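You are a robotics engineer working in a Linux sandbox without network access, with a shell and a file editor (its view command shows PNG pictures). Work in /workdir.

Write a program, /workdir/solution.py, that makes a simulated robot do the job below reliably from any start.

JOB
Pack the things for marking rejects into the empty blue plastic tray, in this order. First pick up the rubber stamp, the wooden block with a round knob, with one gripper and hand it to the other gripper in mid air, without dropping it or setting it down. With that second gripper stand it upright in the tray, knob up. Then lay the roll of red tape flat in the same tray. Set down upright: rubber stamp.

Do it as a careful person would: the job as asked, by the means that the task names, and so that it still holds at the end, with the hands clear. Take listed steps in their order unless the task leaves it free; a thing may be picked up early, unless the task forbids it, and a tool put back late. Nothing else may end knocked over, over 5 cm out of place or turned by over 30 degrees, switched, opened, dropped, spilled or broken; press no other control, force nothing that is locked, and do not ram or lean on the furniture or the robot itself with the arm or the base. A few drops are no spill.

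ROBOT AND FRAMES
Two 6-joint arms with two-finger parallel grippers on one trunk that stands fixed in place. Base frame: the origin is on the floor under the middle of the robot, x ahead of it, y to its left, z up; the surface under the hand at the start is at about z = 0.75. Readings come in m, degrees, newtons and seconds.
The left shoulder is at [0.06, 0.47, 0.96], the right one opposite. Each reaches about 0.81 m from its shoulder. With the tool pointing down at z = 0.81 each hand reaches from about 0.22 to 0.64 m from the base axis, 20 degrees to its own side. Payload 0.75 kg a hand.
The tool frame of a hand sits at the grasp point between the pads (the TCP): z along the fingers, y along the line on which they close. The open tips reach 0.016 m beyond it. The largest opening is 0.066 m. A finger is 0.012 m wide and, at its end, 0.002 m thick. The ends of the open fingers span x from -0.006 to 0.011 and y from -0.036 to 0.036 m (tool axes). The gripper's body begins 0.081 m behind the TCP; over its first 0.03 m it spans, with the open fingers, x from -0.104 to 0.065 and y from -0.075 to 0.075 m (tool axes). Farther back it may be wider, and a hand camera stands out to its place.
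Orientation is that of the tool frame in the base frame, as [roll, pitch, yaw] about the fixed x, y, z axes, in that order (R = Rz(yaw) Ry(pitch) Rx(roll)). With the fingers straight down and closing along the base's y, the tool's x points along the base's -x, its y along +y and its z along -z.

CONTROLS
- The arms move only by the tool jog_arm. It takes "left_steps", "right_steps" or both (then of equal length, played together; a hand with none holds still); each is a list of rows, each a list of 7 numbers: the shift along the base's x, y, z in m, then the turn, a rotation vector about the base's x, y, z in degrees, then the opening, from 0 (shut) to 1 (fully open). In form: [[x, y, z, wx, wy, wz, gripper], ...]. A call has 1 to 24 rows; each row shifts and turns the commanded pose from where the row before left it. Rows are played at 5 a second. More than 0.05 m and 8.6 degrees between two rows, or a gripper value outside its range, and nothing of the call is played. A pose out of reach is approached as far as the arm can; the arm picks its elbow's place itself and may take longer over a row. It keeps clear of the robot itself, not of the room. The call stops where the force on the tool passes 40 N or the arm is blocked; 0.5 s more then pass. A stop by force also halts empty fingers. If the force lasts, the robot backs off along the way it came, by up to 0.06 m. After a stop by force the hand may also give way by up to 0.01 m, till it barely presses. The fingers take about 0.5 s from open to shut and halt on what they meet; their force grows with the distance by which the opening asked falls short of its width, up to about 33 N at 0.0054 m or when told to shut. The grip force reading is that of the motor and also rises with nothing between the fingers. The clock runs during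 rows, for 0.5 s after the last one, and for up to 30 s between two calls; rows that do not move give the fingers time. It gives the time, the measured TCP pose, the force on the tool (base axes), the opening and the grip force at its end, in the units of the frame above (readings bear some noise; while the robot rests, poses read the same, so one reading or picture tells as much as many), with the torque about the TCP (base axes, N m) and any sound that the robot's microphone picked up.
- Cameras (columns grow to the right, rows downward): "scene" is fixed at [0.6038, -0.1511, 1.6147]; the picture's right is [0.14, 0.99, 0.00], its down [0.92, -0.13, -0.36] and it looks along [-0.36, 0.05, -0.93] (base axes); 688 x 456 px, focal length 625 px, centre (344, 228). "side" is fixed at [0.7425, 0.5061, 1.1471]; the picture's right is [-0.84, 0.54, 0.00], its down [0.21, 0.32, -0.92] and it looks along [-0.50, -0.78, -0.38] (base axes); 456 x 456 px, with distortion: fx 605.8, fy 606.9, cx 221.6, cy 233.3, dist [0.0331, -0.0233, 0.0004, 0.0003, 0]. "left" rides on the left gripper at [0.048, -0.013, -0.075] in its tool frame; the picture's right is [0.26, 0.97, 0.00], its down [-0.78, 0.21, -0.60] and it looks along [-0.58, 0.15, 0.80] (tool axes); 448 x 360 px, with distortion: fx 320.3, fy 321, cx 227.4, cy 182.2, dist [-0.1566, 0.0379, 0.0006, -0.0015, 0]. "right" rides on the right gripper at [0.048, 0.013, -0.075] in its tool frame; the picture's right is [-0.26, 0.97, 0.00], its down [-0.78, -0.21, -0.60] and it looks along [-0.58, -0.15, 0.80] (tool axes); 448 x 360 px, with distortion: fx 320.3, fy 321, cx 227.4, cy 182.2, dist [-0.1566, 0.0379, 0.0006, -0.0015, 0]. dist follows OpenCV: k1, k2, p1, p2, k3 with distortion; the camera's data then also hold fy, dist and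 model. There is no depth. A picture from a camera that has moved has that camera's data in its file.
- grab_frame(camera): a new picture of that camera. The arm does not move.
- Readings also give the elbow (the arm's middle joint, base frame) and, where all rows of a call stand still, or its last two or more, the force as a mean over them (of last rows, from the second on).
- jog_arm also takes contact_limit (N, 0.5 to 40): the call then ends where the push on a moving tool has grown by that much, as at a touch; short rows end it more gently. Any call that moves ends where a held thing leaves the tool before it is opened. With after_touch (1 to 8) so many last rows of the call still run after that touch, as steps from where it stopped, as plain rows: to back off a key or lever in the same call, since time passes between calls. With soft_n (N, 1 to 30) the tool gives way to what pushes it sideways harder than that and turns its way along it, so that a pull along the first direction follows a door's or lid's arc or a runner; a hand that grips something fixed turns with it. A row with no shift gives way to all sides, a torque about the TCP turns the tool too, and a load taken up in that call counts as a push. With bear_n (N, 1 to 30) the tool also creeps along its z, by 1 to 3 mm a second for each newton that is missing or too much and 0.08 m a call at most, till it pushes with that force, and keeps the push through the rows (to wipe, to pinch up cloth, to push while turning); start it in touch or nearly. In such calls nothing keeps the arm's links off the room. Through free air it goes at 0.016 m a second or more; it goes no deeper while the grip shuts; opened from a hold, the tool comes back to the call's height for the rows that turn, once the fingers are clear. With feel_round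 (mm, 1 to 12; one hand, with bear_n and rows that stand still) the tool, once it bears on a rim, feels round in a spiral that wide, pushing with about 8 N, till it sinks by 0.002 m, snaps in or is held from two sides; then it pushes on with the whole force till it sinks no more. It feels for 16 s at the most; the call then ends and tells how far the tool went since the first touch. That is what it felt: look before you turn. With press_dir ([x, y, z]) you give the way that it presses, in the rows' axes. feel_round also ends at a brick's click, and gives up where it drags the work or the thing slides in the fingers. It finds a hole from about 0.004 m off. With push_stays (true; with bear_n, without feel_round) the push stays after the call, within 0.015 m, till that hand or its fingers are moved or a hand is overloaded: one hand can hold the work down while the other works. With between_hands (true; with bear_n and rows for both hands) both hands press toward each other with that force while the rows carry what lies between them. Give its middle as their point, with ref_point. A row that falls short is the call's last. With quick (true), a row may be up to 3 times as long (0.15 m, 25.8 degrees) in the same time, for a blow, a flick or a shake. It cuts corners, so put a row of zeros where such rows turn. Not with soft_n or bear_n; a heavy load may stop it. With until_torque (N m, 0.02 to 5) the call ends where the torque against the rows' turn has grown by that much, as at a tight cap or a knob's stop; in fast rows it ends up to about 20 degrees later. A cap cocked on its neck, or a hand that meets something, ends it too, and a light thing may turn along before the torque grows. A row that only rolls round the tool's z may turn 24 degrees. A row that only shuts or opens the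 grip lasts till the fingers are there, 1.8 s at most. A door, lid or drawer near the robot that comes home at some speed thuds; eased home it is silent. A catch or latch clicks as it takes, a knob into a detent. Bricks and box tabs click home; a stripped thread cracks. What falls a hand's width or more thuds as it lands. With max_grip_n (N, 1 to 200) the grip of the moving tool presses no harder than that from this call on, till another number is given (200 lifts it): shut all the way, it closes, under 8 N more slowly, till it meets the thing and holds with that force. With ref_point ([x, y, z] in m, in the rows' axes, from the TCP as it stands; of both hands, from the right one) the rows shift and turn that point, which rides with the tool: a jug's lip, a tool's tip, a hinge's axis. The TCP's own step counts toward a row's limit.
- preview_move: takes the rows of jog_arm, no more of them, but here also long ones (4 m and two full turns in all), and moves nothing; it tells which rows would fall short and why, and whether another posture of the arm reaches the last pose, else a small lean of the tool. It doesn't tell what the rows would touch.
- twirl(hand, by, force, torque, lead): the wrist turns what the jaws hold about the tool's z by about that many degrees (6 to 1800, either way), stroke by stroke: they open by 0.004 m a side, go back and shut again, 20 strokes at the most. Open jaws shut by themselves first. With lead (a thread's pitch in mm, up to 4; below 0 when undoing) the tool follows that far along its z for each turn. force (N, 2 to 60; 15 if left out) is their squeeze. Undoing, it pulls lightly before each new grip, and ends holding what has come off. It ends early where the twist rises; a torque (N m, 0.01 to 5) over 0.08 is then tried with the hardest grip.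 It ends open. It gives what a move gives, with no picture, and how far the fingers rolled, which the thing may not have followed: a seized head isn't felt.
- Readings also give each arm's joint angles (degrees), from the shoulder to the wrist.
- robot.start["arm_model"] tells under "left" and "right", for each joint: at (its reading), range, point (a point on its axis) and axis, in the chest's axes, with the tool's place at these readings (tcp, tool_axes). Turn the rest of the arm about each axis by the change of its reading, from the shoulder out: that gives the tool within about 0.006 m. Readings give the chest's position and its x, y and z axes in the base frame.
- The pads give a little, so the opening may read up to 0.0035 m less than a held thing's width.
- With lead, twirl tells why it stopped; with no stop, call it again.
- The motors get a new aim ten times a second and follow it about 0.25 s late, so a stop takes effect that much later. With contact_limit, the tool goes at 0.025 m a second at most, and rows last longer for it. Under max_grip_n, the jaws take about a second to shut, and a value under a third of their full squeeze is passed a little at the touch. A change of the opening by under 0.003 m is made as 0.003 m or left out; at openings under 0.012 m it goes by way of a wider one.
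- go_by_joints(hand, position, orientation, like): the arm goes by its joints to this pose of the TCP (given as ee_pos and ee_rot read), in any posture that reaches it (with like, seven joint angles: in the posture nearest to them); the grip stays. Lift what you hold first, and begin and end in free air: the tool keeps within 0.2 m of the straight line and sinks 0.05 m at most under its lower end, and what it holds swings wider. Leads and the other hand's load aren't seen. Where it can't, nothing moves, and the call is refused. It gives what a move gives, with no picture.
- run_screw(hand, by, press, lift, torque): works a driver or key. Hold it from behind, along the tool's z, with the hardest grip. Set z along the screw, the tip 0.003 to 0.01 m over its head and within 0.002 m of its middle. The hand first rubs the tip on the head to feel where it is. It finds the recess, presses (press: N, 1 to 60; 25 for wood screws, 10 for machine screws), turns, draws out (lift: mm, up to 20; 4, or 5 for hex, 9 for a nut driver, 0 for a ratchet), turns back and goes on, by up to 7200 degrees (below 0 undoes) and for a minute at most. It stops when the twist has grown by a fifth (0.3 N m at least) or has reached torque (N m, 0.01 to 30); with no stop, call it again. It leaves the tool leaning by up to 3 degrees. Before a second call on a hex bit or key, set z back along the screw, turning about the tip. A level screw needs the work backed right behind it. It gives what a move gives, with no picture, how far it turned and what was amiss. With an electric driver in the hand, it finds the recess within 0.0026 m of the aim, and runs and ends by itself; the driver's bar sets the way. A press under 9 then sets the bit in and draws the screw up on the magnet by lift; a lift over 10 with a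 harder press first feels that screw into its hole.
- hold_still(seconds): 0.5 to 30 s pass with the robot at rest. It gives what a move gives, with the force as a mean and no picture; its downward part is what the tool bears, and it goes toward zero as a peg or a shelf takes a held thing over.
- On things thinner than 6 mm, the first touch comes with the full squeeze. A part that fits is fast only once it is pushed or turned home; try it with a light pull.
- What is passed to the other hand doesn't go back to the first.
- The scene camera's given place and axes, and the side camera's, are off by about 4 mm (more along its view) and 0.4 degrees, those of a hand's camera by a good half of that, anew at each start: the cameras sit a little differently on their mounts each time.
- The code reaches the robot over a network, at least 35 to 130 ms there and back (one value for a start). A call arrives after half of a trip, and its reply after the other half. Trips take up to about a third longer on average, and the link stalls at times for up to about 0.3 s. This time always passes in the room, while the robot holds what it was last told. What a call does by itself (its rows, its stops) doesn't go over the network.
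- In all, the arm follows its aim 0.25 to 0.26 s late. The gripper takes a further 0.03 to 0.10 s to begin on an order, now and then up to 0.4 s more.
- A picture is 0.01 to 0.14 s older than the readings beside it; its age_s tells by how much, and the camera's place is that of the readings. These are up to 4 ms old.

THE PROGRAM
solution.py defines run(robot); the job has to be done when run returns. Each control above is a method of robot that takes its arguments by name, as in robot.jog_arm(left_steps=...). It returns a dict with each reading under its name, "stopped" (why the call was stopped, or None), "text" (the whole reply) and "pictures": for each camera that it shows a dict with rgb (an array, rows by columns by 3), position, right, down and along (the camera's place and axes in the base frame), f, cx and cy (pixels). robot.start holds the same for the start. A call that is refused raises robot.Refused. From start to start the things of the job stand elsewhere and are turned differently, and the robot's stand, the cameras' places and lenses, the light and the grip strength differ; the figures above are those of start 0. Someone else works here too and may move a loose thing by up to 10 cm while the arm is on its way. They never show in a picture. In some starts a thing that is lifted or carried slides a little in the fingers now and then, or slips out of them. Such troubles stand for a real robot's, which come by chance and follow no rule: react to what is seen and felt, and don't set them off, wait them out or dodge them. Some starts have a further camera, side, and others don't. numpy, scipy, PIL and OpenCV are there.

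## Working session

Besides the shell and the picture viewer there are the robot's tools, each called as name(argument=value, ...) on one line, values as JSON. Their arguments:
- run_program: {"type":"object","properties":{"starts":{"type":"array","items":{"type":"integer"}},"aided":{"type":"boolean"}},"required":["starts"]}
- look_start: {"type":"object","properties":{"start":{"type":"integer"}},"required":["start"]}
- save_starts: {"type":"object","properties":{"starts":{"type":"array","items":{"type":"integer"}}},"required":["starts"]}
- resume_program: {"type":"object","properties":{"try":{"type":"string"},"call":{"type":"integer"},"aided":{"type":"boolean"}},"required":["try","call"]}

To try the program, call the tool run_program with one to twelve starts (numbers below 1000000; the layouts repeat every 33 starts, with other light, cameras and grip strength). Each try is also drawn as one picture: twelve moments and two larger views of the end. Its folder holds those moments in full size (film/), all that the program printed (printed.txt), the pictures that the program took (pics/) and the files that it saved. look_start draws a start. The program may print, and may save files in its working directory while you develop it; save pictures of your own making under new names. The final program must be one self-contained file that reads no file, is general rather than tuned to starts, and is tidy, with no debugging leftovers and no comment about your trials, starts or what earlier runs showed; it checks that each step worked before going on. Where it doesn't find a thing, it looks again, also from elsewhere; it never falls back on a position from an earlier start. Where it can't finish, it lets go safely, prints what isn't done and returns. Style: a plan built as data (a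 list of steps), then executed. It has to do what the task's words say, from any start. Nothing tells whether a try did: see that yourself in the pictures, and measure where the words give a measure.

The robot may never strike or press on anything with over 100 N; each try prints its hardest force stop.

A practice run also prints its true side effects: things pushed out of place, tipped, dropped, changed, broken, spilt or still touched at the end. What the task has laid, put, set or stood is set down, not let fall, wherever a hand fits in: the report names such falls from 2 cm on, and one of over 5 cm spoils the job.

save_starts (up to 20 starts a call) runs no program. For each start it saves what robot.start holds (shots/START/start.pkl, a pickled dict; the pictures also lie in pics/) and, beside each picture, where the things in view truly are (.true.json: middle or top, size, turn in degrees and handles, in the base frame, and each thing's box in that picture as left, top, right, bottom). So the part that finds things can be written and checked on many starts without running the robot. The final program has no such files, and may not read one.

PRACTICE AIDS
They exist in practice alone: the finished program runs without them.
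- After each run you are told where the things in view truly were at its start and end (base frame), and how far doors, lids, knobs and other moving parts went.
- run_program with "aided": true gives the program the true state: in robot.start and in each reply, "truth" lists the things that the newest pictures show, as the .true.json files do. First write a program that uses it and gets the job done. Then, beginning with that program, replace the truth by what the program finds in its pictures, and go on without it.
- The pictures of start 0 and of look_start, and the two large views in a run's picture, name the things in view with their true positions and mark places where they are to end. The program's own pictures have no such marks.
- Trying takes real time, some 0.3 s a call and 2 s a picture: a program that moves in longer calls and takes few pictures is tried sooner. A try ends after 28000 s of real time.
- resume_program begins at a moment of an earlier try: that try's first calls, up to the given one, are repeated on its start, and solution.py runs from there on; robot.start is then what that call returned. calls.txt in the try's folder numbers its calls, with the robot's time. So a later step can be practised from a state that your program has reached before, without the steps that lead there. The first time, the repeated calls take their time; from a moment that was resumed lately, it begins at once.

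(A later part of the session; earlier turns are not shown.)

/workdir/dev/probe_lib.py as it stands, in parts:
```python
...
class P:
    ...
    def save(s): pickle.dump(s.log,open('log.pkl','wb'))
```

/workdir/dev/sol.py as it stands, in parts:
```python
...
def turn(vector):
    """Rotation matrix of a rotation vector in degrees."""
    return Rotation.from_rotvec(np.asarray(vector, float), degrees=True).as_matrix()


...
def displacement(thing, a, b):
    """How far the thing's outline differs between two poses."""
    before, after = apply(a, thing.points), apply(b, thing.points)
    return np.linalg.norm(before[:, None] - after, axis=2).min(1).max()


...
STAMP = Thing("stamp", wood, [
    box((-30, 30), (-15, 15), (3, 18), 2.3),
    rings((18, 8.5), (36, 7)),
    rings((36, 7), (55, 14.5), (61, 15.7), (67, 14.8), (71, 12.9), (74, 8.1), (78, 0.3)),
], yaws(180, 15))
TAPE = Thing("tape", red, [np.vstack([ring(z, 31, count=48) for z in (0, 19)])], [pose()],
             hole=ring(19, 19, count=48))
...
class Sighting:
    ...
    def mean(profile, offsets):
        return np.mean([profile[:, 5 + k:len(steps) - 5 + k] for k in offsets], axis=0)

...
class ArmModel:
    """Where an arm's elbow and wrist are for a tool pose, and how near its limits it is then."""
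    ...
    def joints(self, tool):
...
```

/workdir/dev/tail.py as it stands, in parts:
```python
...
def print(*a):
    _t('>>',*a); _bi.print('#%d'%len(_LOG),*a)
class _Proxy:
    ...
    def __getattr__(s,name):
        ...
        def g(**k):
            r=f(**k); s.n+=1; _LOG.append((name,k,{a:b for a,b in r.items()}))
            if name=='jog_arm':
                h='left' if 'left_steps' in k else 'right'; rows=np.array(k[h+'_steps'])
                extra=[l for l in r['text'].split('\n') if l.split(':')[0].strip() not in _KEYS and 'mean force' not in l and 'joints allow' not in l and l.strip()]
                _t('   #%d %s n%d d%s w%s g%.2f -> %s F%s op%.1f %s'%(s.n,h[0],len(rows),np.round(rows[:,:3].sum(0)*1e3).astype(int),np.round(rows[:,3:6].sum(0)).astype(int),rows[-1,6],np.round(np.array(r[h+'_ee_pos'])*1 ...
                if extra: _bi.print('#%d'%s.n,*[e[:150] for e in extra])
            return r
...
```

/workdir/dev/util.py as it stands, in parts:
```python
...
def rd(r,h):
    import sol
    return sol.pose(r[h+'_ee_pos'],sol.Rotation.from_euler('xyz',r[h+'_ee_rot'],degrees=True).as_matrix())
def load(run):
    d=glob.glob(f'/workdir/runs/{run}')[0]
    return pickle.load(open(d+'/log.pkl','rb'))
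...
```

```bash
cd /workdir; sed -i "s/and 'joints allow' not in l and l.strip()\]/and 'joints allow' not in l and 'stops so far' not in l and l.strip()]/" dev/tail.py; grep -v "stops so far" runs/012_start19/printed.txt | head -40; grep -n -m1 "hand the stamp" runs/012_start19/trace.txt; sed 's/stops so far.*//' runs/012_start19/trace.txt | sed -n '20,110p' | cut -c1-230; cat dev/scene100.txt
```

```text
#0 find the things on the bench
#9 pick up the stamp with the right hand
#10 cost 0.0
#30 hand the stamp to the left hand
#31 cost 0.0
#53 stand the stamp in the tray
#55 cost 0.2
#58   setback: the left arm was stopped: stopped in row 1 (left hand): the force on the tool passed its limit at 40 N (the readings are from after the stop); the commanded pose is now the measured one
#60 stand the stamp in the tray
#62 cost 0.2
#64   setback: the left arm was stopped: stopped in row 3 (left hand): the force on the tool passed its limit at 40 N (the readings are from after the stop); the commanded pose is now the measured one
#66 stand the stamp in the tray
#68 cost 0.2
#69   setback: the left arm was stopped: stopped in row 4 (left hand): the force on the tool passed its limit at 40 N (the readings are from after the stop); the commanded pose is now the measured one
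#71 stand the stamp in the tray
#73 cost 0.2
#92 touch True [-1.2  3.  -2. ]
#104 spot [-48. -18.] miss [-3.  2.] drift [-9. -7. -0.]
#104 pick up the tape
#105 cost 0.4
#126 lay the tape in the tray
#128 cost 0.3
#152 touch True [-1.   0.2 -1.2]
#161 spot [36.  6.] miss [-6. -4.] drift [ 1. -5. -0.]
#161 check the tray with the hands clear
#162 Done: the stamp stands in the tray and the tape lies beside it.
real 684 s cpu 103 s
38:>> hand the stamp to the left hand
  SEE 8 right stamp @[ 491 -190  759] d[10.4 13.9  9. ] w[-2.9 -2.   3.3] c0.72 e0.88 s0.51 ([0.487, -0.209, 0.789], -37.0, 0, [0.75, 0.828])
   #14 r n7 d[ 38   3 -16] w[-2 -2  3] g1.00 -> [ 450.3 -162.7  847. ] F[-10 -14   6] op66.0 
   #15 r n1 d[3 0 0] w[0 0 0] g1.00 -> [ 453.4 -162.   846.2] F[-10 -13   5] op66.0 
  SEE 9 right stamp @[ 492 -193  759] d[ 0.2 -3.  -0.4] w[-0.8  0.8  1.2] c0.79 e0.88 s0.53 ([0.487, -0.209, 0.789], -37.0, 0, [0.75, 0.828])
   #17 r n5 d[ 19 -15 -13] w[-1  1  1] g1.00 -> [ 475.  -173.5  837.1] F[2 5 5] op66.0 
   #18 r n1 d[-3 -4 -4] w[-1  1  0] g1.00 -> [ 472.4 -178.   832.6] F[-1 -1  5] op66.0 
  SEE 10 right stamp @[ 490 -195  757] d[-1.6 -1.2 -1.9] w[-0.1  0.2  0.2] c0.75 e0.83 s0.51 ([0.487, -0.209, 0.789], -37.0, 0, [0.75, 0.828])
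   #20 r n5 d[ 16 -12 -15] w[0 0 0] g1.00 -> [ 485.7 -192.   816.7] F[-8 -9  7] op66.0 
   #21 r n1 d[2 2 1] w[1 0 0] g1.00 -> [ 486.8 -191.4  816.5] F[-11 -12   7] op66.0 
  SEE 11 right stamp @[ 489 -195  755] d[-0.8 -0.4 -1.2] w[0.  0.3 0.3] c0.66 e0.82 s0.53 ([0.487, -0.209, 0.789], -37.0, 0, [0.75, 0.828])
   #23 r n3 d[0 0 0] w[0 0 0] g0.00 -> [ 487.9 -189.9  816.9] F[-10 -12   6] op28.6 
   #24 r n1 d[ 2  2 10] w[ 1 -1  0] g0.00 -> [ 488.  -189.9  816.9] F[-4 -2 -3] op28.6 
   #25 r n1 d[1 1 4] w[0 0 0] g0.00 -> [ 488.1 -189.8  817. ] F[-4 -6 -5] op28.6 
   #26 r n1 d[1 1 4] w[0 0 0] g0.00 -> [ 488.3 -189.4  817.5] F[-2 -2 -6] op28.6 
   #27 r n1 d[1 1 4] w[0 0 0] g0.00 -> [ 489.1 -188.9  818.1] F[-3 -2 -8] op28.6 
   #28 r n1 d[1 1 4] w[0 0 0] g0.00 -> [ 489.8 -188.3  821.1] F[ 1  2 -9] op28.6 
   #29 r n9 d[-2 -2 61] w[-1  0  0] g0.00 -> [ 490.6 -186.6  884.7] F[ 6  6 -9] op28.6 
  SEE 12 right stamp @[ 493 -191  823] d[-0.9 -1.1 -0.3] w[-0.6  0.1  0.6] c0.65 e0.67 s0.54 ([0.491, -0.203, 0.856], -36.0, 0, [0.817, 0.895])
>> hand the stamp to the left hand
  SEE 13 right stamp @[ 493 -191  823] d[-0.1  0.   0.1] w[ 0.1  0.2 -0.3] c0.65 e0.66 s0.54 ([0.491, -0.203, 0.856], -36.0, 0, [0.817, 0.895])
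>> cost 0.0
   #32 r n15 d[-65  13   1] w[ 0 35 68] g0.00 -> [ 422.2 -174.5  888.6] F[ -3  -2 -10] op28.6 
   #33 r n1 d[ 3  1 -3] w[ 0 -3  1] g0.00 -> [ 430.7 -173.   891.7] F[13  9 -1] op28.6 
   #34 r n12 d[-71  12  -5] w[ 28 -14  49] g0.00 -> [ 361.8 -158.3  900.4] F[0 2 5] op28.6 
  SEE 14 right stamp @[ 362 -154  839] d[-0.3  1.7 -0.1] w[-0.  -0.2 -0.3] c0.70 e0.72 s0.52 ([0.375, -0.158, 0.888], 85.0, 5, [0.846, 0.93])
   #36 l n3 d[0 0 0] w[0 0 0] g0.85 -> [ 300.2  273.6 1064.3] F[ 3 -4  2] op55.9 
   #37 l n17 d[  61 -344 -135] w[-20 -13 -49] g0.85 -> [358.5 -66.  928. ] F[-15  19  -1] op55.9 
  SEE 15 left stamp @[ 372 -150  847] d[9.7 4.1 7.8] w[ 3.3  2.9 -7.2] c0.97 e0.90 s0.95 ([0.374, -0.158, 0.887], 85.0, 5, [0.845, 0.929])
   #39 l n6 d[ 23 -27 -15] w[ 3  2 -7] g0.85 -> [378.6 -95.9 911.5] F[-21  26  -3] op55.9 
   #40 l n1 d[3 3 1] w[0 0 0] g0.85 -> [382.3 -93.9 910.2] F[ 3 -5  3] op55.9 
   #41 l n1 d[-1  1  3] w[0 0 0] g0.85 -> [382.7 -92.7 908.1] F[ 12 -17   3] op55.9 
  SEE 16 left stamp @[ 372 -149  848] d[0.3 1.2 0.8] w[-0.1  0.5 -0.9] c0.96 e0.95 s0.95 ([0.373, -0.159, 0.887], 85.0, 6, [0.845, 0.929])
   #43 l n5 d[ -3 -16 -19] w[ 0  0 -1] g0.85 -> [ 380.9 -104.8  895.4] F[-18  26  -1] op55.9 
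   #44 l n1 d[-1 -4 -6] w[ 0  0 -1] g0.85 -> [ 380.2 -109.2  889.8] F[-21  28  -2] op55.9 
  SEE 17 left stamp @[ 373 -149  847] d[ 1.  -0.4 -0.6] w[-0.1  0.1 -0.3] c0.96 e0.95 s0.96 ([0.373, -0.159, 0.886], 85.0, 6, [0.844, 0.929])
   #46 l n5 d[ -2 -14 -22] w[0 0 0] g0.85 -> [ 379.1 -123.9  866.4] F[-21  32   0] op55.9 
  SEE 18 left stamp @[ 374 -149  847] d[ 0.8 -0.  -0.2] w[ 0.1  0.  -0. ] c0.96 e0.89 s0.94 ([0.373, -0.159, 0.886], 85.0, 6, [0.844, 0.928])
   #48 l n3 d[0 0 0] w[0 0 0] g0.00 -> [ 378.9 -124.3  866.2] F[ 10 -12   5] op28.9 
   #49 r n3 d[0 0 0] w[0 0 0] g0.67 -> [ 361.2 -159.8  897.8] F[-4 -1  3] op43.7 
   #50 r n5 d[  0 -17  11] w[0 0 0] g0.67 -> [ 360.5 -173.2  898.8] F[12  8 -8] op43.7 
   #51 r n2 d[ 1 -3 10] w[ 0 -1  0] g0.67 -> [ 361.6 -176.6  909.7] F[13  9 -8] op43.7 
   #52 r n7 d[  0 -42  27] w[0 0 0] g0.67 -> [ 362.1 -218.5  938.6] F[12  6 -8] op43.7 
   #53 r n15 d[ -82 -112  131] w[-43  25 -56] g0.67 -> [ 279.6 -331.9 1072.8] F[-1 -3 -9] op43.7 
>> stand the stamp in the tray
  SEE 19 scene tray @[505  33 717] d[  4.8  33.3 -33.2] w[ 0.  0. -3.] c0.92 e0.83 s0.90 ([0.503, 0.025, 0.765], -123.0, 0, [0.75, 0.78])
  SEE 20 left stamp @[ 373 -150  843] d[ 1.2 -0.2  0.6] w[-0.2 -0.4 -0.1] c0.89 e0.88 s0.96 ([0.372, -0.159, 0.882], 85.0, 6, [0.84, 0.925])
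>> cost 0.2
   #56 l n1 d[ 1 -2 14] w[-1 -1  0] g0.00 -> [ 376.4 -123.4  858.3] F[ 3 -7 -4] op28.9 
   #57 l n1 d[ 1 -1  6] w[0 0 0] g0.00 -> [ 376.5 -124.2  863.3] F[-10  13  -6] op28.9 
   #58 l n1 d[ 0 -1  6] w[0 0 0] g0.00 -> [ 378.3 -124.9  865.5] F[-17  23  -2] op28.9 stopped in row 1 (left hand): the force on the tool passed its limit at 40 N (the readings are from after the stop); the commanded pose is now 
>>   setback: the left arm was stopped: stopped in row 1 (left hand): the force on the tool passed its limit at 40 N (the readings are from after the stop); the commanded pose is now the measured one
>> stand the stamp in the tray
  SEE 21 scene tray @[505  33 717] d[  4.8  33.3 -33.3] w[ 0.  0. -3.] c0.92 e0.83 s0.89 ([0.503, 0.025, 0.765], -123.0, 0, [0.75, 0.78])
  SEE 22 left stamp @[ 373 -150  845] d[-0.6  0.2 -0.7] w[-0.   0.1 -0.1] c0.89 e0.87 s0.96 ([0.373, -0.159, 0.885], 84.0, 6, [0.843, 0.927])
>> cost 0.2
   #63 l n1 d[ 1 -1 14] w[-1 -1  0] g0.00 -> [ 378.4 -127.5  874.8] F[ 11 -17   1] op28.9  
   #64 l n10 d[73 76 40] w[-9 -5 46] g0.00 -> [ 380.4 -122.4  864.7] F[-21  30  -1] op28.9 stopped in row 3 (left hand): the force on the tool passed its limit at 40 N (the readings are from after the stop); the commanded pose is 
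>>   setback: the left arm was stopped: stopped in row 3 (left hand): the force on the tool passed its limit at 40 N (the readings are from after the stop); the commanded pose is now the measured one
>> stand the stamp in the tray
  SEE 23 scene tray @[505  33 717] d[  4.6  33.2 -32.6] w[ 0.  0. -3.] c0.92 e0.83 s0.90 ([0.503, 0.025, 0.765], -123.0, 0, [0.75, 0.78])
  SEE 24 left stamp @[ 376 -149  845] d[ 0.2 -0.   0. ] w[ 0.1  0.1 -0.1] c0.89 e0.86 s0.96 ([0.375, -0.158, 0.885], 86.0, 5, [0.842, 0.927])
>> cost 0.2
   #69 l n6 d[ 7 34 49] w[0 0 0] g0.00 -> [ 379.9 -111.   859.3] F[-21  29  -2] op28.9 stopped in row 4 (left hand): the force on the tool passed its limit at 40 N (the readings are from after the stop); the commanded pose is now 
>>   setback: the left arm was stopped: stopped in row 4 (left hand): the force on the tool passed its limit at 40 N (the readings are from after the stop); the commanded pose is now the measured one
>> stand the stamp in the tray
  SEE 25 scene tray @[504  33 718] d[  4.5  33.1 -32.3] w[ 0.   0.  -2.9] c0.91 e0.82 s0.88 ([0.503, 0.025, 0.765], -123.0, 0, [0.75, 0.78])
  SEE 26 left stamp @[ 375 -137  839] d[-0.2 -0.1  0.5] w[ 0.1 -0.1  0. ] c0.88 e0.88 s0.95 ([0.375, -0.147, 0.878], 85.0, 7, [0.835, 0.921])
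>> cost 0.2
   #74 l n16 d[144 134 -15] w[-4 -7 83] g0.00 -> [520.2  22.6 845.4] F[-14  20   2] op28.9  
  SEE 27 left stamp @[547  16 828] d[-0.2  0.2 -0.3] w[0.3 0.9 0.5] c0.59 e0.69 s0.96 ([0.543, 0.008, 0.872], 166.0, 2, [0.832, 0.912])
  SEE 28 scene stamp @[538   9 828] d[-8.5 -6.8 -0.1] w[-0.1 -0.4  0.5] c0.93 e0.71 s0.92 ([0.543, 0.008, 0.872], 166.0, 2, [0.832, 0.912])
   #77 l n1 d[12  7 -1] w[-2 -1  0] g0.00 -> [535.4  29.  847.6] F[ 4 -6  4] op28.9  
  SEE 29 scene tray @[500  31 743] d[ 0.5 31.5 -7.3] w[0.  0.  2.8] c0.67 e0.79 s0.61 ([0.503, 0.025, 0.765], -123.0, 0, [0.75, 0.78])
  SEE 30 left stamp @[562  22 830] d[-0.5  0.  -1. ] w[-0.   0.2 -0.1] c0.59 e0.67 s0.96 ([0.557, 0.015, 0.874], 166.0, 4, [0.832, 0.915])
   #80 l n6 d[ -2   0 -36] w[0 0 0] g0.00 -> [533.4  27.3 814.8] F[ 4 -4  5] op28.9  
   #81 l n1 d[ 0  2 -3] w[1 0 0] g0.00 -> [532.9  28.7 812. ] F[-1  1  4] op28.9  
   #82 l n5 d[  0   1 -20] w[0 0 0] g0.00 -> [531.5  31.4 789. ] F[-3  2  5] op28.9  
   #83 l n2 d[ 0  0 -3] w[0 0 0] g0.00 -> [531.1  32.6 784.5] F[-4  6  5] op28.9  
   #84 l n2 d[ 0  0 -3] w[0 0 0] g0.00 -> [531.5  32.5 784. ] F[-1  1  5] op28.9  
   #85 l n2 d[ 0  0 -3] w[0 0 0] g0.00 -> [530.9  33.3 778.2] F[-6  8  6] op28.9  
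   #86 l n2 d[ 0  0 -3] w[0 0 0] g0.00 -> [530.5  33.6 775.4] F[-8  8  6] op28.9  
   #87 l n2 d[ 0  0 -3] w[0 0 0] g0.00 -> [530.3  33.9 771.5] F[-9 10  6] op28.9  
   #88 l n2 d[ 0  0 -3] w[0 0 0] g0.00 -> [530.1  34.  768.4] F[-11  14   6] op28.9  
   #89 l n2 d[ 0  0 -3] w[0 0 0] g0.00 -> [530.6  33.6 768.1] F[-12  14   8] op28.9  
   #90 l n2 d[ 0  0 -3] w[0 0 0] g0.00 -> [531.3  33.1 767.8] F[-11  12  11] op28.9  
   #91 l n2 d[ 0  0 -3] w[0 0 0] g0.00 -> [531.7  32.8 767.7] F[-13  14  12] op28.9  
   #92 l n2 d[0 0 5] w[0 0 0] g0.00 -> [531.7  32.3 767.9] F[-12  13   9] op28.9  
>> touch True [-1.2  3.  -2. ]
   #93 l n3 d[0 0 0] w[0 0 0] g0.67 -> [531.3  30.5 768.4] F[ 2 -4  0] op43.7  
   #94 l n1 d[ 3 -3 13] w[-1 -1  0] g0.67 -> [531.2  30.4 768.3] F[-2  1  0] op43.7  
   #95 l n1 d[ 1 -1  6] w[0 0 0] g0.67 -> [531.   30.5 768.1] F[ 5 -8 -5] op43.7  
6 bottle miss e607 c0.00 e0.00 s0.00 up1.0; 11 bottle miss e624 c0.00 e0.00 s0.00 up1.0; 48 no spray bottle c0.57 e0.63; 49 no spray bottle c0.61 e0.78; 61 no spray bottle c0.58 e0.57; 75 bottle miss e206 c0.30 e0.37 s0.97 up1.0; 76 bottle FALSE e199 c0.31 e0.40 s1.00 up1.0; 
stamp 100 err [ 5.7  15.15] yaw [0.39 3.04] c [0.89 0.93 0.97] e [0.83 0.87 0.9 ]
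tape 100 err [ 6.25 15.69] yaw [0. 0.] c [0.85 0.89 0.92] e [0.82 0.88 0.94]
tray 100 err [ 6.15 19.72] yaw [0.2  0.92] c [0.81 0.83 0.94] e [0.68 0.75 0.92]
spray bottle 93 err [11.14 31.35] yaw [ 2.18 30.89] c [0.4  0.46 0.61] e [0.38 0.46 0.62]
```

View /workdir/runs/012_start19/film.png

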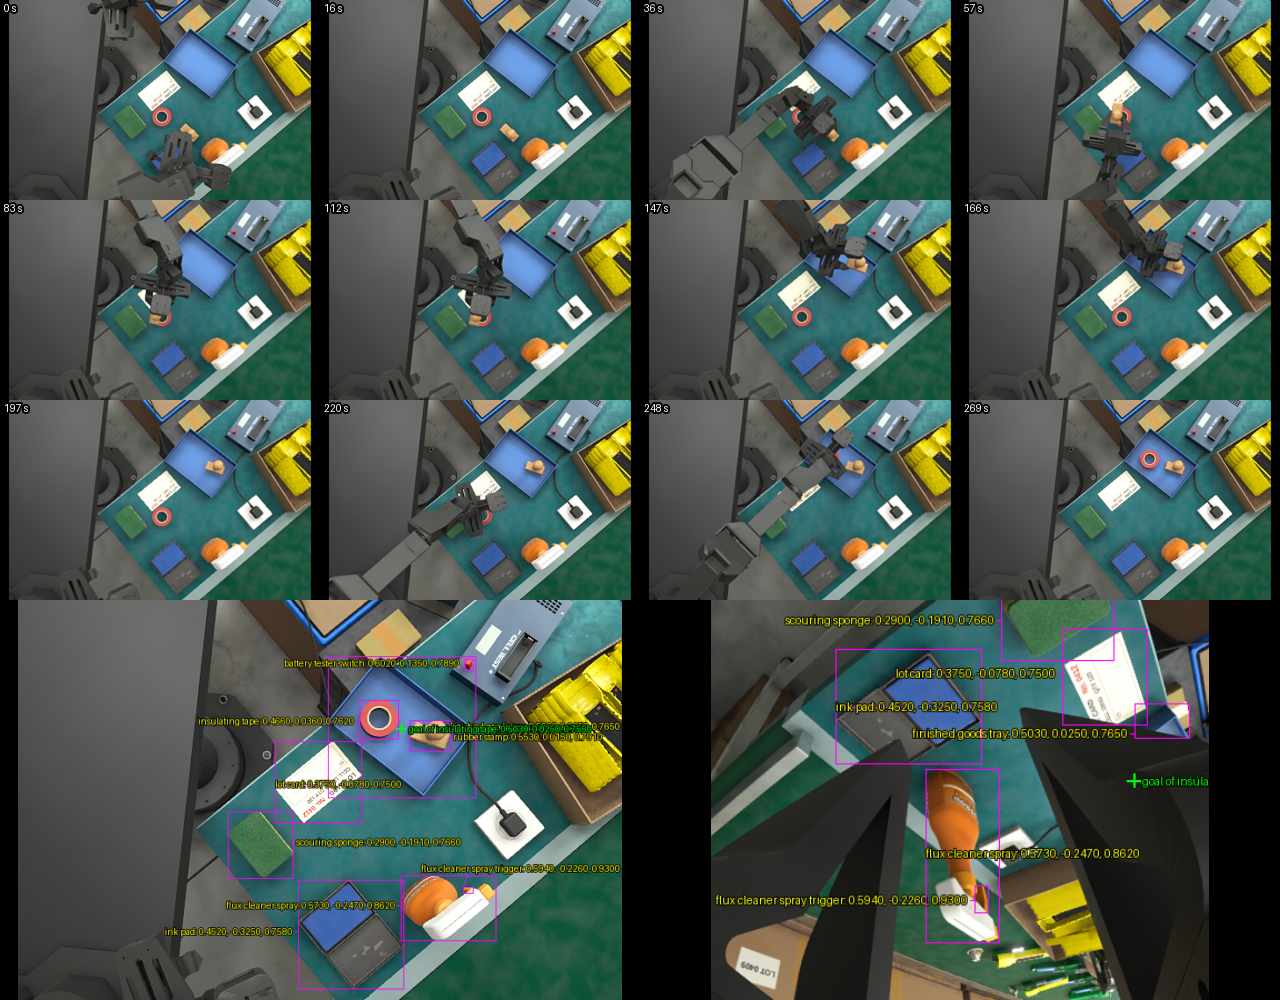

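```bash
cd /workdir/dev; cat > t_force.py <<'E'
from util import *
import sol,sys
R=[]
for d in sorted(glob.glob('/workdir/runs/0*/log.pkl')):
    try: L,S,st=pickle.load(open(d,'rb'))
    except Exception as e: continue
    arms={h:sol.ArmModel(st['arm_model'][h],np.array(st['chest position'])) for h in('left','right')}
    best=[]
    for i,(n,k,r) in enumerate(L):
        if n!='jog_arm': continue
        h='left' if 'left_steps' in k else 'right'; a=arms[h]; t=rd(r,h)
        e,w,_=a.joints(t); slack=a.upper+a.fore-np.linalg.norm(w-a.shoulder)
        F=np.linalg.norm(r[h+'_ft_force']); R.append((slack*1e3,F,h=='left',int(d.split('start')[1].split('/')[0]),i,r[h+'_joint angles'][3]))
        best.append((round(F),round(slack*1e3),h[0],i+1))
    print(d.split('/')[-2],max(best),'min slack',min(b[1] for b in best))
R=np.array(R); np.save('force.npy',R)
for lo,hi in zip([0,10,15,20,25,30,35,40,50,60,80,120],[10,15,20,25,30,35,40,50,60,80,120,500]):
    m=(R[:,0]>=lo)&(R[:,0]<hi)
    if m.any(): print(lo,hi,m.sum(),np.percentile(R[m,1],[50,90,100]).round(), 'elbow',R[m,5].mean().round())
E
python t_force.py
```

```text
005_start1 (37, 27, 'r', 112) min slack 22
006_start1 (34, 29, 'r', 128) min slack 23
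007_start0 (32, 35, 'r', 53) min slack 35
007_start2 (36, 19, 'r', 135) min slack 11
007_start28 (33, 26, 'r', 108) min slack 17
007_start4 (32, 48, 'r', 144) min slack 18
008_start0 (33, 24, 'r', 129) min slack 24
008_start10 (35, 25, 'r', 169) min slack 25
008_start11 (34, 34, 'r', 135) min slack 27
008_start12 (30, 37, 'r', 137) min slack 34
008_start13 (30, 31, 'l', 2) min slack 31
008_start14 (29, 37, 'r', 114) min slack 36
008_start3 (33, 12, 'l', 57) min slack 10
008_start5 (28, 39, 'r', 118) min slack 36
008_start6 (25, 60, 'l', 86) min slack 54
008_start7 (29, 41, 'r', 123) min slack 29
008_start8 (34, 43, 'r', 170) min slack 36
008_start9 (33, 37, 'r', 120) min slack 34
012_start15 (28, 34, 'r', 106) min slack 34
012_start16 (32, 39, 'r', 124) min slack 32
012_start17 (32, 40, 'r', 143) min slack 32
012_start18 (35, 245, 'r', 103) min slack 32
012_start19 (38, 10, 'l', 46) min slack 8
012_start20 (29, 53, 'l', 89) min slack 36
012_start21 (32, 39, 'r', 147) min slack 31
012_start22 (31, 35, 'r', 112) min slack 33
012_start23 (31, 37, 'r', 122) min slack 31
012_start24 (28, 42, 'r', 113) min slack 40
012_start25 (30, 36, 'r', 114) min slack 28
012_start26 (30, 35, 'r', 130) min slack 34
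0 10 5 [20. 34. 38.] elbow 31.0
10 15 20 [16. 33. 37.] elbow 34.0
15 20 7 [29. 36. 36.] elbow 39.0
20 25 28 [15. 33. 35.] elbow 43.0
25 30 82 [14. 32. 37.] elbow 46.0
30 35 89 [11. 30. 34.] elbow 49.0
35 40 269 [11. 29. 33.] elbow 52.0
40 50 334 [10. 26. 34.] elbow 55.0
50 60 321 [11. 25. 29.] elbow 60.0
60 80 620 [12. 23. 30.] elbow 66.0
80 120 415 [12. 22. 27.] elbow 76.0
120 500 1111 [11. 16. 35.] elbow 107.0
```

```bash
cd /workdir/dev; cat > t_tau.py <<'E'
from util import *
import sol,sys
from sol import *
np.set_printoptions(precision=2,suppress=True,linewidth=200)
def jac(m,q,chest):
    P=np.array(m['point'],float)+chest; A=np.array(m['axis'],float); tcp=np.array(m['tcp'])+chest
    P=P.copy();A=A.copy()
    for j in range(7):
        R=turn(A[j]*(q[j]-m['at'][j])); 
        for k in range(j+1,7): P[k]=P[j]+R@(P[k]-P[j]); A[k]=R@A[k]
        tcp=P[j]+R@(tcp-P[j])
    return np.vstack([np.cross(A,tcp-P).T,A.T])[:,[0,1,3,4,5,6]]
if __name__=='__main__':
  for d in sorted(glob.glob('/workdir/runs/01*/log.pkl'))+sorted(glob.glob('/workdir/runs/008*/log.pkl')):
    L,S,st=pickle.load(open(d,'rb')); T={'left':[],'right':[]}
    for i,(n,k,r) in enumerate(L):
        if n!='jog_arm': continue
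        h='left' if 'left_steps' in k else 'right'
        J=jac(st['arm_model'][h],r[h+'_joint angles'],np.array(st['chest position']))
        T[h].append(J.T@np.append(r[h+'_ft_force'],r[h+'_torque']))
        if '18' in d and i==102: print(r[h+'_joint angles'],r[h+'_ft_force'],r[h+'_torque'],T[h][-1])
    print(d.split('/')[-2],*[(h[0],np.percentile(T[h],5,axis=0),np.percentile(T[h],95,axis=0)) for h in T])
E
python t_tau.py | sed 's/array//g'
```

```text
012_start15 ('l', ([-0.61, -3.39, -4.56, -0.21, -2.99, -0.06]), ([0.65, 4.86, 5.61, 0.12, 3.31, 0.08])) ('r', ([-2.55, -2.73, -3.73, -0.51, -1.95, -0.05]), ([0.92, 4.88, 4.44, 0.91, 3.85, 0.06]))
012_start16 ('l', ([-1.36, -3.22, -4.1 , -0.17, -2.97, -0.1 ]), ([1.29, 5.05, 4.7 , 0.28, 2.69, 0.1 ])) ('r', ([-2.15, -2.12, -4.03, -0.56, -2.46, -0.09]), ([1.91, 4.28, 4.56, 0.86, 3.94, 0.08]))
012_start17 ('l', ([-1.4 , -2.5 , -4.01, -0.57, -2.98, -0.08]), ([1.54, 4.47, 4.78, 0.28, 3.46, 0.09])) ('r', ([-1.52, -2.57, -3.95, -0.18, -2.34, -0.07]), ([0.8 , 5.35, 4.59, 0.64, 2.92, 0.08]))
[46.4, 26.6, 0.0, 118.3, -37.4, 26.3, 71.3] [-22.5, -16.1, 21.9] [-0.01, 0.4, 0.27] [ 0.91 -3.41  7.26  0.83  3.76 -0.26]
012_start18 ('l', ([-1.72, -3.45, -5.  , -0.4 , -2.84, -0.07]), ([1.3 , 4.96, 6.01, 0.31, 3.97, 0.09])) ('r', ([-1.9 , -3.37, -4.55, -0.2 , -2.95, -0.06]), ([0.75, 4.91, 6.34, 1.1 , 3.78, 0.05]))
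012_start19 ('l', ([-1.78, -3.56, -4.96, -0.48, -3.37, -0.1 ]), ([2.82, 5.55, 7.11, 0.51, 6.35, 0.08])) ('r', ([-2.34, -3.99, -4.47, -0.31, -2.82, -0.07]), ([1.07, 4.46, 4.95, 1.33, 4.14, 0.07]))
012_start20 ('l', ([-1.37, -3.44, -4.67, -0.78, -3.01, -0.09]), ([1.9 , 5.41, 5.24, 0.33, 3.55, 0.11])) ('r', ([-2.08, -2.73, -4.8 , -0.65, -3.67, -0.06]), ([2.45, 3.67, 4.  , 0.66, 3.19, 0.07]))
012_start21 ('l', ([-1.17, -3.49, -4.35, -0.15, -3.  , -0.05]), ([0.79, 5.32, 4.46, 0.21, 2.63, 0.09])) ('r', ([-2.3 , -3.35, -4.3 , -0.48, -2.64, -0.06]), ([0.94, 4.77, 5.99, 1.12, 4.34, 0.1 ]))
012_start22 ('l', ([-2.22, -2.27, -4.36, -0.35, -2.68, -0.09]), ([1.48, 3.64, 5.48, 0.54, 3.27, 0.07])) ('r', ([-1.42, -4.09, -3.38, -0.23, -2.44, -0.08]), ([0.57, 5.78, 5.16, 0.73, 3.18, 0.07]))
012_start23 ('l', ([-1.78, -2.9 , -4.43, -0.46, -3.4 , -0.07]), ([2.06, 4.06, 6.14, 0.44, 4.28, 0.07])) ('r', ([-1.28, -3.1 , -4.29, -0.21, -2.38, -0.08]), ([0.78, 4.47, 7.14, 0.73, 5.  , 0.08]))
012_start24 ('l', ([-1.93, -2.87, -4.16, -0.19, -2.52, -0.09]), ([1.28, 4.48, 4.65, 0.23, 2.81, 0.08])) ('r', ([-1.71, -3.45, -3.99, -0.25, -3.15, -0.08]), ([0.72, 4.68, 5.89, 1.17, 3.54, 0.07]))
012_start25 ('l', ([-1.51, -3.41, -4.1 , -0.49, -2.59, -0.06]), ([1.71, 3.56, 6.13, 0.29, 4.05, 0.1 ])) ('r', ([-1.66, -4.04, -4.19, -0.16, -2.77, -0.05]), ([0.71, 5.01, 4.26, 1.04, 3.09, 0.07]))
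012_start26 ('l', ([-0.64, -3.62, -4.57, -0.13, -3.12, -0.06]), ([0.77, 5.52, 5.42, 0.22, 3.14, 0.1 ])) ('r', ([-1.24, -3.78, -4.08, -0.46, -2.71, -0.06]), ([0.51, 4.68, 4.58, 0.7 , 3.02, 0.08]))
008_start0 ('l', ([-1.55, -3.21, -4.57, -0.45, -3.1 , -0.06]), ([1.54, 3.34, 5.24, 0.31, 2.96, 0.1 ])) ('r', ([-1.92, -4.11, -4.45, -1.2 , -3.01, -0.08]), ([2.15, 4.51, 5.55, 0.9 , 4.4 , 0.07]))
008_start10 ('l', ([-1.29, -2.24, -4.45, -0.59, -2.74, -0.06]), ([2.07, 5.4 , 6.11, 0.28, 4.73, 0.08])) ('r', ([-2.48, -2.5 , -4.06, -0.19, -2.73, -0.06]), ([0.76, 5.  , 4.57, 1.1 , 3.85, 0.08]))
008_start11 ('l', ([-0.46, -2.18, -4.4 , -0.28, -3.14, -0.09]), ([1.19, 4.75, 4.93, 0.18, 3.12, 0.06])) ('r', ([-1.17, -3.47, -3.72, -0.33, -2.52, -0.06]), ([0.79, 5.07, 6.37, 0.79, 4.67, 0.08]))
008_start12 ('l', ([-1.41, -3.73, -3.73, -0.63, -2.48, -0.05]), ([1.98, 4.99, 4.35, 0.42, 3.38, 0.09])) ('r', ([-3.16, -3.38, -4.44, -0.79, -2.57, -0.06]), ([0.94, 4.51, 5.23, 1.02, 4.9 , 0.07]))
008_start13 ('l', ([-2.04, -2.04, -4.77, -0.75, -3.17, -0.08]), ([1.72, 2.88, 5.47, 0.34, 3.84, 0.08])) ('r', ([-2.34, -2.77, -4.42, -0.47, -2.99, -0.05]), ([0.95, 4.54, 5.88, 1.05, 4.09, 0.06]))
008_start14 ('l', ([-1.43, -2.78, -4.13, -0.33, -3.07, -0.09]), ([0.97, 3.34, 5.28, 0.26, 3.33, 0.08])) ('r', ([-1.2 , -3.08, -4.2 , -0.24, -2.82, -0.07]), ([0.69, 5.08, 5.37, 0.54, 2.74, 0.11]))
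008_start3 ('l', ([-1.59, -2.78, -4.  , -0.49, -3.14, -0.09]), ([1.7 , 4.09, 5.96, 0.26, 4.26, 0.06])) ('r', ([-2.01, -1.38, -2.79, -0.15, -2.59, -0.06]), ([1.44, 5.33, 3.73, 0.84, 2.78, 0.07]))
008_start5 ('l', ([-1.26, -3.74, -3.62, -0.57, -2.29, -0.08]), ([1.14, 5.16, 4.03, 0.27, 2.87, 0.1 ])) ('r', ([-1.53, -3.1 , -3.9 , -0.45, -2.82, -0.07]), ([1.11, 4.11, 5.05, 0.79, 3.51, 0.08]))
008_start6 ('l', ([-1.52, -3.27, -4.19, -0.15, -2.7 , -0.07]), ([1.07, 5.31, 4.42, 0.28, 2.94, 0.07])) ('r', ([-1.49, -2.51, -3.65, -0.26, -2.6 , -0.07]), ([0.91, 4.26, 5.14, 0.99, 3.72, 0.08]))
008_start7 ('l', ([-1.31, -2.97, -4.06, -0.19, -2.89, -0.07]), ([0.83, 4.9 , 4.45, 0.26, 2.84, 0.08])) ('r', ([-1.93, -3.2 , -4.  , -0.34, -2.96, -0.07]), ([1.48, 4.39, 4.04, 0.9 , 3.17, 0.07]))
008_start8 ('l', ([-1.99, -3.01, -4.17, -0.67, -3.17, -0.08]), ([2.16, 4.47, 5.3 , 0.46, 4.2 , 0.09])) ('r', ([-2.78, -3.94, -4.37, -0.52, -2.42, -0.06]), ([0.91, 5.12, 5.52, 0.98, 4.84, 0.06]))
008_start9 ('l', ([-1.  , -1.79, -4.33, -0.34, -3.17, -0.07]), ([0.86, 3.82, 5.17, 0.22, 3.37, 0.05])) ('r', ([-1.1 , -3.39, -4.72, -0.2 , -2.99, -0.08]), ([0.66, 5.15, 6.65, 0.78, 4.15, 0.09]))
```

```bash
cd /workdir/dev; cat > t_slide.py <<'E'
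from util import *
import sol,sys
from sol import *
for pat in sys.argv[1:]:
  for d in sorted(glob.glob(f'/workdir/runs/{pat}/log.pkl')):
    L,S,st=pickle.load(open(d,'rb')); out=[]; prev={}
    for i,s in enumerate(S):
        if len(s['guesses'])==7 and s['args'][0]==.01:
            th={'stamp':STAMP,'tape':TAPE}[s['thing']]; cam=L[s['call']][1]['camera']
            e=displacement(th,s['guesses'][0],s['pose'])*1e3
            out.append('%s%s%.0f'%(cam[0],s['thing'][0],e))
    print(d.split('/')[-2],' '.join(out))
E
python t_slide.py '00[78]*' '012*'; sed -n '/pick up the tape/,/lay the tape/p' ../runs/012_start17/trace.txt | cut -c1-200 | head -30
```

```text
007_start0 rs2 rs0 rs2 rs1 rs1 rs1
007_start2 rs1 rs0 rs1 ls2 ls3 ls2 rt3 rt2 rt2 rt1
007_start28 rs1 rs2 rs1 ls2 ls1 ls0 rt2 rt2 rt2 rt1
007_start4 rs2 rs0 rs1 ls1 ls1 ls1 rt3 rt2 rt2 rt2
008_start0 rs2 rs0 rs15 rs2 rs15 rs1 rs1 ls2 ls1 ls1 rt4 rt3 rt3 rt1
008_start10 rs1 rs0 rs3 ls2 ls2 ls1 rt4 rt3 rt3 rt1
008_start11 rs1 rs1 rs2 ls2 ls2 ls2 rt3 rt3 rt3 rt2 rt2 rt2 rt2
008_start12 rs1 rs1 rs2 ls5 ls2 ls2 rt3 rt2 rt3 rt1
008_start13 rs2 rs1 rs2 ls4 ls1 ls2 rt4 rt2 rt2 rt1
008_start14 rs2 rs0 rs2 ls3 ls2 ls1 rt7 rt1 rt2 rt1
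008_start3 rs2 rs1 rs2 ls5 ls36 ls18 ls50 ls3 ls1 ls23 ls32 ls32 ls1 ls1 ls12
008_start5 rs2 rs0 rs2 ls5 ls2 ls2 rt3 rt3 rt3 rt1
008_start6 rs3 rs0 rs3 ls2 ls2 ls1 ls3 ls2 ls1 rt3 rt3 rt3 rt2
008_start7 rs3 rs1 rs5 ls4 ls3 ls4 rt5 rt2 rt2 rt2
008_start8 rs2 rs1 rs1 ls2 ls1 ls2 rt4 rt2 rt2 rt1 rt3 rt4 rt1
008_start9 rs3 rs0 rs2 ls3 ls1 ls1 rt5 rt3 rt3 rt1
012_start15 rs1 rs0 rs1 ls1 ls2 ls1 rt4 rt3 rt3 rt1
012_start16 rs2 rs0 rs1 ls3 ls1 ls1 rt5 rt2 rt3 rt2
012_start17 rs2 rs0 rs2 ls1 ls2 ls1 rt4 rt4 rt4 rt1
012_start18 rs2 rs0 rs3 ls2 ls1 ls2 rt3 rt3 rt3 rt1
012_start19 rs2 rs0 rs2 ls1 ls1 ls0 ls1 ls1 ls1 rt5 rt3 rt3 rt1
012_start20 rs2 rs0 rs2 ls2 ls1 ls1 rt6 rt2 rt2 rt1
012_start21 rs3 rs0 rs2 ls4 ls2 ls1 rt3 rt2 rt2 rt1
012_start22 rs2 rs0 rs2 ls1 ls3 ls2 rt6 rt2 rt3 rt1
012_start23 rs6 rs1 rs3 ls2 ls1 ls1 rt8 rt3 rt3 rt1
012_start24 rs2 rs0 rs3 ls2 ls2 ls1 rt5 rt2 rt2 rt1
012_start25 rs2 rs0 rs2 ls3 ls1 ls2 rt3 rt3 rt4 rt2
012_start26 rs0 rs0 rs3 ls6 ls5 ls2 rt3 rt4 rt4 rt1
>> pick up the tape
  SEE 27 scene stamp @[613  25 747] d[12.8 25.4 -3.2] w[ 0.  -0.   7.2] c0.93 e0.90 s0.91 ([0.602, 0.022, 0.791], 156.0, 0, [0.752, 0.83])
  SEE 28 scene tape @[ 528 -155  754] d[28.4 44.8  3.9] w[-0.  -0.   1.7] c0.94 e0.94 s0.97 ([0.522, -0.157, 0.759], 8.0, 0, [0.75, 0.769])
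  SEE 29 scene tray @[570  48 732] d[-30.4  47.6 -18.5] w[-0.  -0.   2.8] c0.80 e0.92 s0.99 ([0.553, 0.042, 0.765], -135.0, 0, [0.75, 0.78])
>> cost 1.7
   #99 r n3 d[0 0 0] w[0 0 0] g1.00 -> [ 280.2 -330.1 1080.5] F[3 4 6] op65.9 
   #100 r n17 d[ 209  195 -226] w[  5 -13 -27] g1.00 -> [ 487.2 -139.8  853. ] F[-12 -13   2] op65.9 
  SEE 30 scene tape @[ 529 -155  750] d[29.2 45.2 -0.5] w[ 0.  0. -0.] c0.67 e0.76 s0.19 ([0.522, -0.157, 0.759], 8.0, 0, [0.75, 0.769])
  SEE 31 right tape @[ 524 -158  754] d[-5.1 -2.   3.8] w[-2.7 -3.3 -0.2] c0.95 e0.71 s0.97 ([0.522, -0.157, 0.759], 8.0, 0, [0.75, 0.769])
   #103 r n6 d[ 10   7 -33] w[-2 -3  0] g1.00 -> [ 496.3 -133.1  819.2] F[-11 -12   4] op65.9 
   #104 r n3 d[0 0 0] w[0 0 0] g0.52 -> [ 496.5 -132.2  819.3] F[-10 -10   4] op33.9 
  SEE 32 right tape @[ 524 -158  754] d[0. 0. 0.] w[0. 0. 0.] c0.00 e0.00 s0.00 ([0.514, -0.091, 0.759], 9.0, 0, [0.75, 0.769])
>>   setback: the tape is not where it was
   #108 r n3 d[0 0 0] w[0 0 0] g0.70 -> [ 496.9 -131.7  819.4] F[-7 -7  4] op45.8 
   #109 r n1 d[ 2  2 12] w[ 1 -1  0] g0.70 -> [ 497.3 -131.9  820.1] F[ 4  4 -2] op45.8 
   #110 r n1 d[1 1 5] w[0 0 0] g0.70 -> [ 497.3 -131.4  820.2] F[ 3  3 -4] op45.8 
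   #111 r n1 d[1 1 5] w[0 0 0] g0.70 -> [ 498.2 -130.6  822.5] F[-4 -4 -5] op45.8 
   #112 r n8 d[-29   0  50] w[0 0 0] g0.70 -> [ 473.2 -127.5  872.6] F[13 14 -7] op45.8 
   #113 r n16 d[-193 -203  197] w[-3 18 26] g0.70 -> [ 283.  -325.9 1084.8] F[ 2  2 -8] op45.8 
   #114 r n1 d[ -3  -4 -15] w[-1 -1  1] g0.70 -> [ 280.6 -330.3 1075.4] F[9 6 7] op45.8 
>> pick up the tape
  SEE 33 scene stamp @[613  25 748] d[12.5 25.3 -2.4] w[ 0.  -0.   7.2] c0.93 e0.90 s0.91 ([0.602, 0.022, 0.791], 156.0, 0, [0.752, 0.83])
  SEE 34 scene tape @[521 -90 753] d[20.6 10.3  3.3] w[ 0.  -0.   3.4] c0.94 e0.94 s0.99 ([0.514, -0.091, 0.759], 9.0, 0, [0.75, 0.769])
  SEE 35 scene tray @[570  48 731] d[-30.4  47.6 -18.6] w[-0.  -0.   2.8] c0.80 e0.92 s0.99 ([0.553, 0.042, 0.765], -135.0, 0, [0.75, 0.78])
>> cost 1.7
   #116 r n3 d[0 0 0] w[0 0 0] g1.00 -> [ 280.4 -331.2 1074.3] F[8 5 4] op65.9 
   #117 r n17 d[ 196  235 -219] w[  8 -11   9] g1.00 -> [ 471.4 -101.   853.6] F[-12 -11   2] op65.9 
  SEE 36 scene tape @[522 -89 748] d[21.9 10.7 -2.5] w[-0.  -0.   1.1] c0.82 e0.82 s0.44 ([0.514, -0.091, 0.759], 9.0, 0, [0.75, 0.769])
  SEE 37 right tape @[515 -92 753] d[-6.4 -2.3  2.9] w[-0.5 -2.7 -0.3] c0.95 e0.74 s0.97 ([0.514, -0.091, 0.759], 9.0, 0, [0.75, 0.769])
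   #120 r n6 d[  8  14 -34] w[ 0 -3  0] g1.00 -> [479.4 -87.  819.2] F[-11 -11   4] op65.9 
```

```bash
cd /workdir; sed -n '/pick up the stamp/,/stand the stamp/p' runs/008_start0/trace.txt | grep -v "^   #.* n1 " | cut -c1-190 | sed -n '12,42p'; for s in 008_start11 008_start6 008_start8; do grep -h setback runs/$s/printed.txt; done; cat runs/012_start17/calls.txt | head -5; ls runs/012_start17 runs/012_start17/film | head -40
```

```text
  SEE 10 right stamp @[ 508 -192  743] d[1.5 1.  0.7] w[ 0.1  0.1 -0.3] c0.78 e0.82 s0.56 ([0.509, -0.181, 0.789], -101.0, 0, [0.75, 0.828])
   #22 r n5 d[ 13 -14 -16] w[0 0 0] g1.00 -> [ 506.3 -192.9  805.4] F[-9 -9  5] op66.0 
  SEE 11 right stamp @[ 510 -192  743] d[ 1.6 -0.5  0.5] w[ 0.1 -0.1 -0.5] c0.84 e0.85 s0.57 ([0.509, -0.181, 0.789], -101.0, 0, [0.75, 0.828])
   #24 r n3 d[0 0 0] w[0 0 0] g0.00 -> [ 506.4 -192.9  804.6] F[-9 -8  4] op27.3 
   #29 r n9 d[-1 -1 61] w[-1  0  0] g0.00 -> [ 508.3 -192.4  866.8] F[-3 -3 -9] op27.3 
  SEE 12 right stamp @[ 511 -192  806] d[-0.7  0.1  1.2] w[ 1.  -0.3 -0.7] c0.66 e0.73 s0.58 ([0.51, -0.182, 0.852], -101.0, 1, [0.813, 0.892])
>> hand the stamp to the left hand
  SEE 13 right stamp @[ 511 -192  806] d[ 0.2 -0.1  0.1] w[-0.3 -0.2 -0.3] c0.66 e0.72 s0.57 ([0.51, -0.182, 0.852], -101.0, 1, [0.813, 0.892])
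>> cost 0.2
   #32 r n6 d[-26  37  39] w[0 0 0] g0.00 -> [ 485.9 -153.6  913.7] F[ -7 -10  -6] op27.3 
   #33 r n19 d[-17  36  22] w[ 0 27 97] g0.00 -> [ 465.9 -116.   939.1] F[-8 -7 -7] op27.0 
   #35 r n18 d[-43  74 -47] w[ 19 -12  92] g0.00 -> [427.5 -45.7 898.3] F[-20 -14  -1] op27.0 
  SEE 14 right stamp @[428 -30 838] d[-8.  12.1  0.2] w[13.5  9.1 -1.7] c0.73 e0.62 s0.69 ([0.429, -0.044, 0.869], 87.0, 14, [0.827, 0.912])
>>   setback: the stamp has shifted in the right hand
>> hand the stamp to the left hand
  SEE 15 right stamp @[429 -30 838] d[ 0.9 -0.7 -0.2] w[-1.1 -1.5  1.5] c0.73 e0.62 s0.67 ([0.429, -0.044, 0.87], 87.0, 14, [0.827, 0.912])
>> cost 0.1
   #43 r n5 d[-27 -36 -14] w[-14   2   1] g0.00 -> [404.1 -78.2 889.7] F[17 12 -5] op27.0 
  SEE 16 right stamp @[411 -88 830] d[  6.9 -10.8   2. ] w[-13.3  -9.    3.2] c0.71 e0.81 s0.58 ([0.407, -0.083, 0.863], 88.0, 18, [0.816, 0.909])
>>   setback: the stamp has shifted in the right hand
>> hand the stamp to the left hand
  SEE 17 right stamp @[411 -88 830] d[ 0.2  0.6 -0.2] w[ 0.3  0.3 -0.1] c0.70 e0.81 s0.57 ([0.406, -0.083, 0.863], 88.0, 18, [0.817, 0.91])
>> cost 0.3
   #48 r n5 d[27 35 -5] w[13 -3 -2] g0.00 -> [425.6 -46.8 900.2] F[-19 -14   0] op27.0 
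  SEE 18 right stamp @[441 -39 825] d[ 0.4 -0.1 -0.5] w[-0.2  0.2  0.2] c0.68 e0.82 s0.56 ([0.432, -0.042, 0.857], 86.0, 16, [0.814, 0.901])
   #51 l n3 d[0 0 0] w[0 0 0] g0.85 -> [ 297.3  272.9 1052.8] F[ 3 -1  1] op56.1 
   #52 l n14 d[ 140 -228 -138] w[-18 -19 -61] g0.85 -> [432.9  48.3 912.1] F[-15  11   1] op56.1 
  SEE 19 left stamp @[452 -45 834] d[11.3 -6.1  8.1] w[-2.6 -4.1  7.3] c0.91 e0.94 s0.85 ([0.434, -0.042, 0.858], 86.0, 16, [0.815, 0.901])
   #54 l n6 d[  5 -30 -20] w[-2 -5  7] g0.85 -> [442.9  18.1 898.4] F[ 4 -1  6] op56.1 
  SEE 20 left stamp @[453 -42 831] d[ 0.4  2.9 -2.8] w[ 0.2 -0.   0.3] c0.94 e0.94 s0.87 ([0.434, -0.042, 0.858], 86.0, 16, [0.815, 0.901])
   #57 l n5 d[  6 -17 -23] w[0 0 0] g0.85 -> [440.6   3.9 862.2] F[-12  14   4] op56.1 
#126   setback: the tape did not come down right
#76   setback: the stamp did not come down right
#132   setback: the tape did not come down right
1 1.4 s jog_arm
2 2.2 s jog_arm
3 3.0 s jog_arm
4 5.6 s jog_arm
5 6.8 s jog_arm
runs/012_start17:
calls.txt
film
film.png
log.pkl
pics
printed.txt
solution.py
trace.txt

runs/012_start17/film:
00_0s.png
01_16s.png
02_38s.png
03_61s.png
04_81s.png
05_104s.png
06_130s.png
07_159s.png
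08_183s.png
09_211s.png
10_242s.png
11_265s.png
```

save_starts(starts=[150,333,777,1001,2345,5000,10007,31415,65536,99999,100001,123456,250000,400003,500000,654321,777777,850001,900017,999999])

```text
shots/150: start.pkl, pics/000_scene.true.json, pics/000_right.true.json, pics/000_left.true.json, pics/000_side.true.json
shots/333: start.pkl, pics/000_scene.true.json, pics/000_right.true.json, pics/000_left.true.json, pics/000_side.true.json
shots/777: start.pkl, pics/000_scene.true.json, pics/000_right.true.json, pics/000_left.true.json, pics/000_side.true.json
shots/1001: start.pkl, pics/000_scene.true.json, pics/000_right.true.json, pics/000_left.true.json, pics/000_side.true.json
shots/2345: start.pkl, pics/000_scene.true.json, pics/000_right.true.json, pics/000_left.true.json, pics/000_side.true.json
shots/5000: start.pkl, pics/000_scene.true.json, pics/000_right.true.json, pics/000_left.true.json, pics/000_side.true.json
shots/10007: start.pkl, pics/000_scene.true.json, pics/000_right.true.json, pics/000_left.true.json, pics/000_side.true.json
shots/31415: start.pkl, pics/000_scene.true.json, pics/000_right.true.json, pics/000_left.true.json, pics/000_side.true.json
shots/65536: start.pkl, pics/000_scene.true.json, pics/000_right.true.json, pics/000_left.true.json, pics/000_side.true.json
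shots/99999: start.pkl, pics/000_scene.true.json, pics/000_right.true.json, pics/000_left.true.json, pics/000_side.true.json
shots/100001: start.pkl, pics/000_scene.true.json, pics/000_right.true.json, pics/000_left.true.json, pics/000_side.true.json
shots/123456: start.pkl, pics/000_scene.true.json, pics/000_right.true.json, pics/000_left.true.json, pics/000_side.true.json
shots/250000: start.pkl, pics/000_scene.true.json, pics/000_right.true.json, pics/000_left.true.json, pics/000_side.true.json
shots/400003: start.pkl, pics/000_scene.true.json, pics/000_right.true.json, pics/000_left.true.json, pics/000_side.true.json
shots/500000: start.pkl, pics/000_scene.true.json, pics/000_right.true.json, pics/000_left.true.json, pics/000_side.true.json
shots/654321: start.pkl, pics/000_scene.true.json, pics/000_right.true.json, pics/000_left.true.json, pics/000_side.true.json
shots/777777: start.pkl, pics/000_scene.true.json, pics/000_right.true.json, pics/000_left.true.json, pics/000_side.true.json
shots/850001: start.pkl, pics/000_scene.true.json, pics/000_right.true.json, pics/000_left.true.json, pics/000_side.true.json
shots/900017: start.pkl, pics/000_scene.true.json, pics/000_right.true.json, pics/000_left.true.json, pics/000_side.true.json
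shots/999999: start.pkl, pics/000_scene.true.json, pics/000_right.true.json, pics/000_left.true.json, pics/000_side.true.json
```

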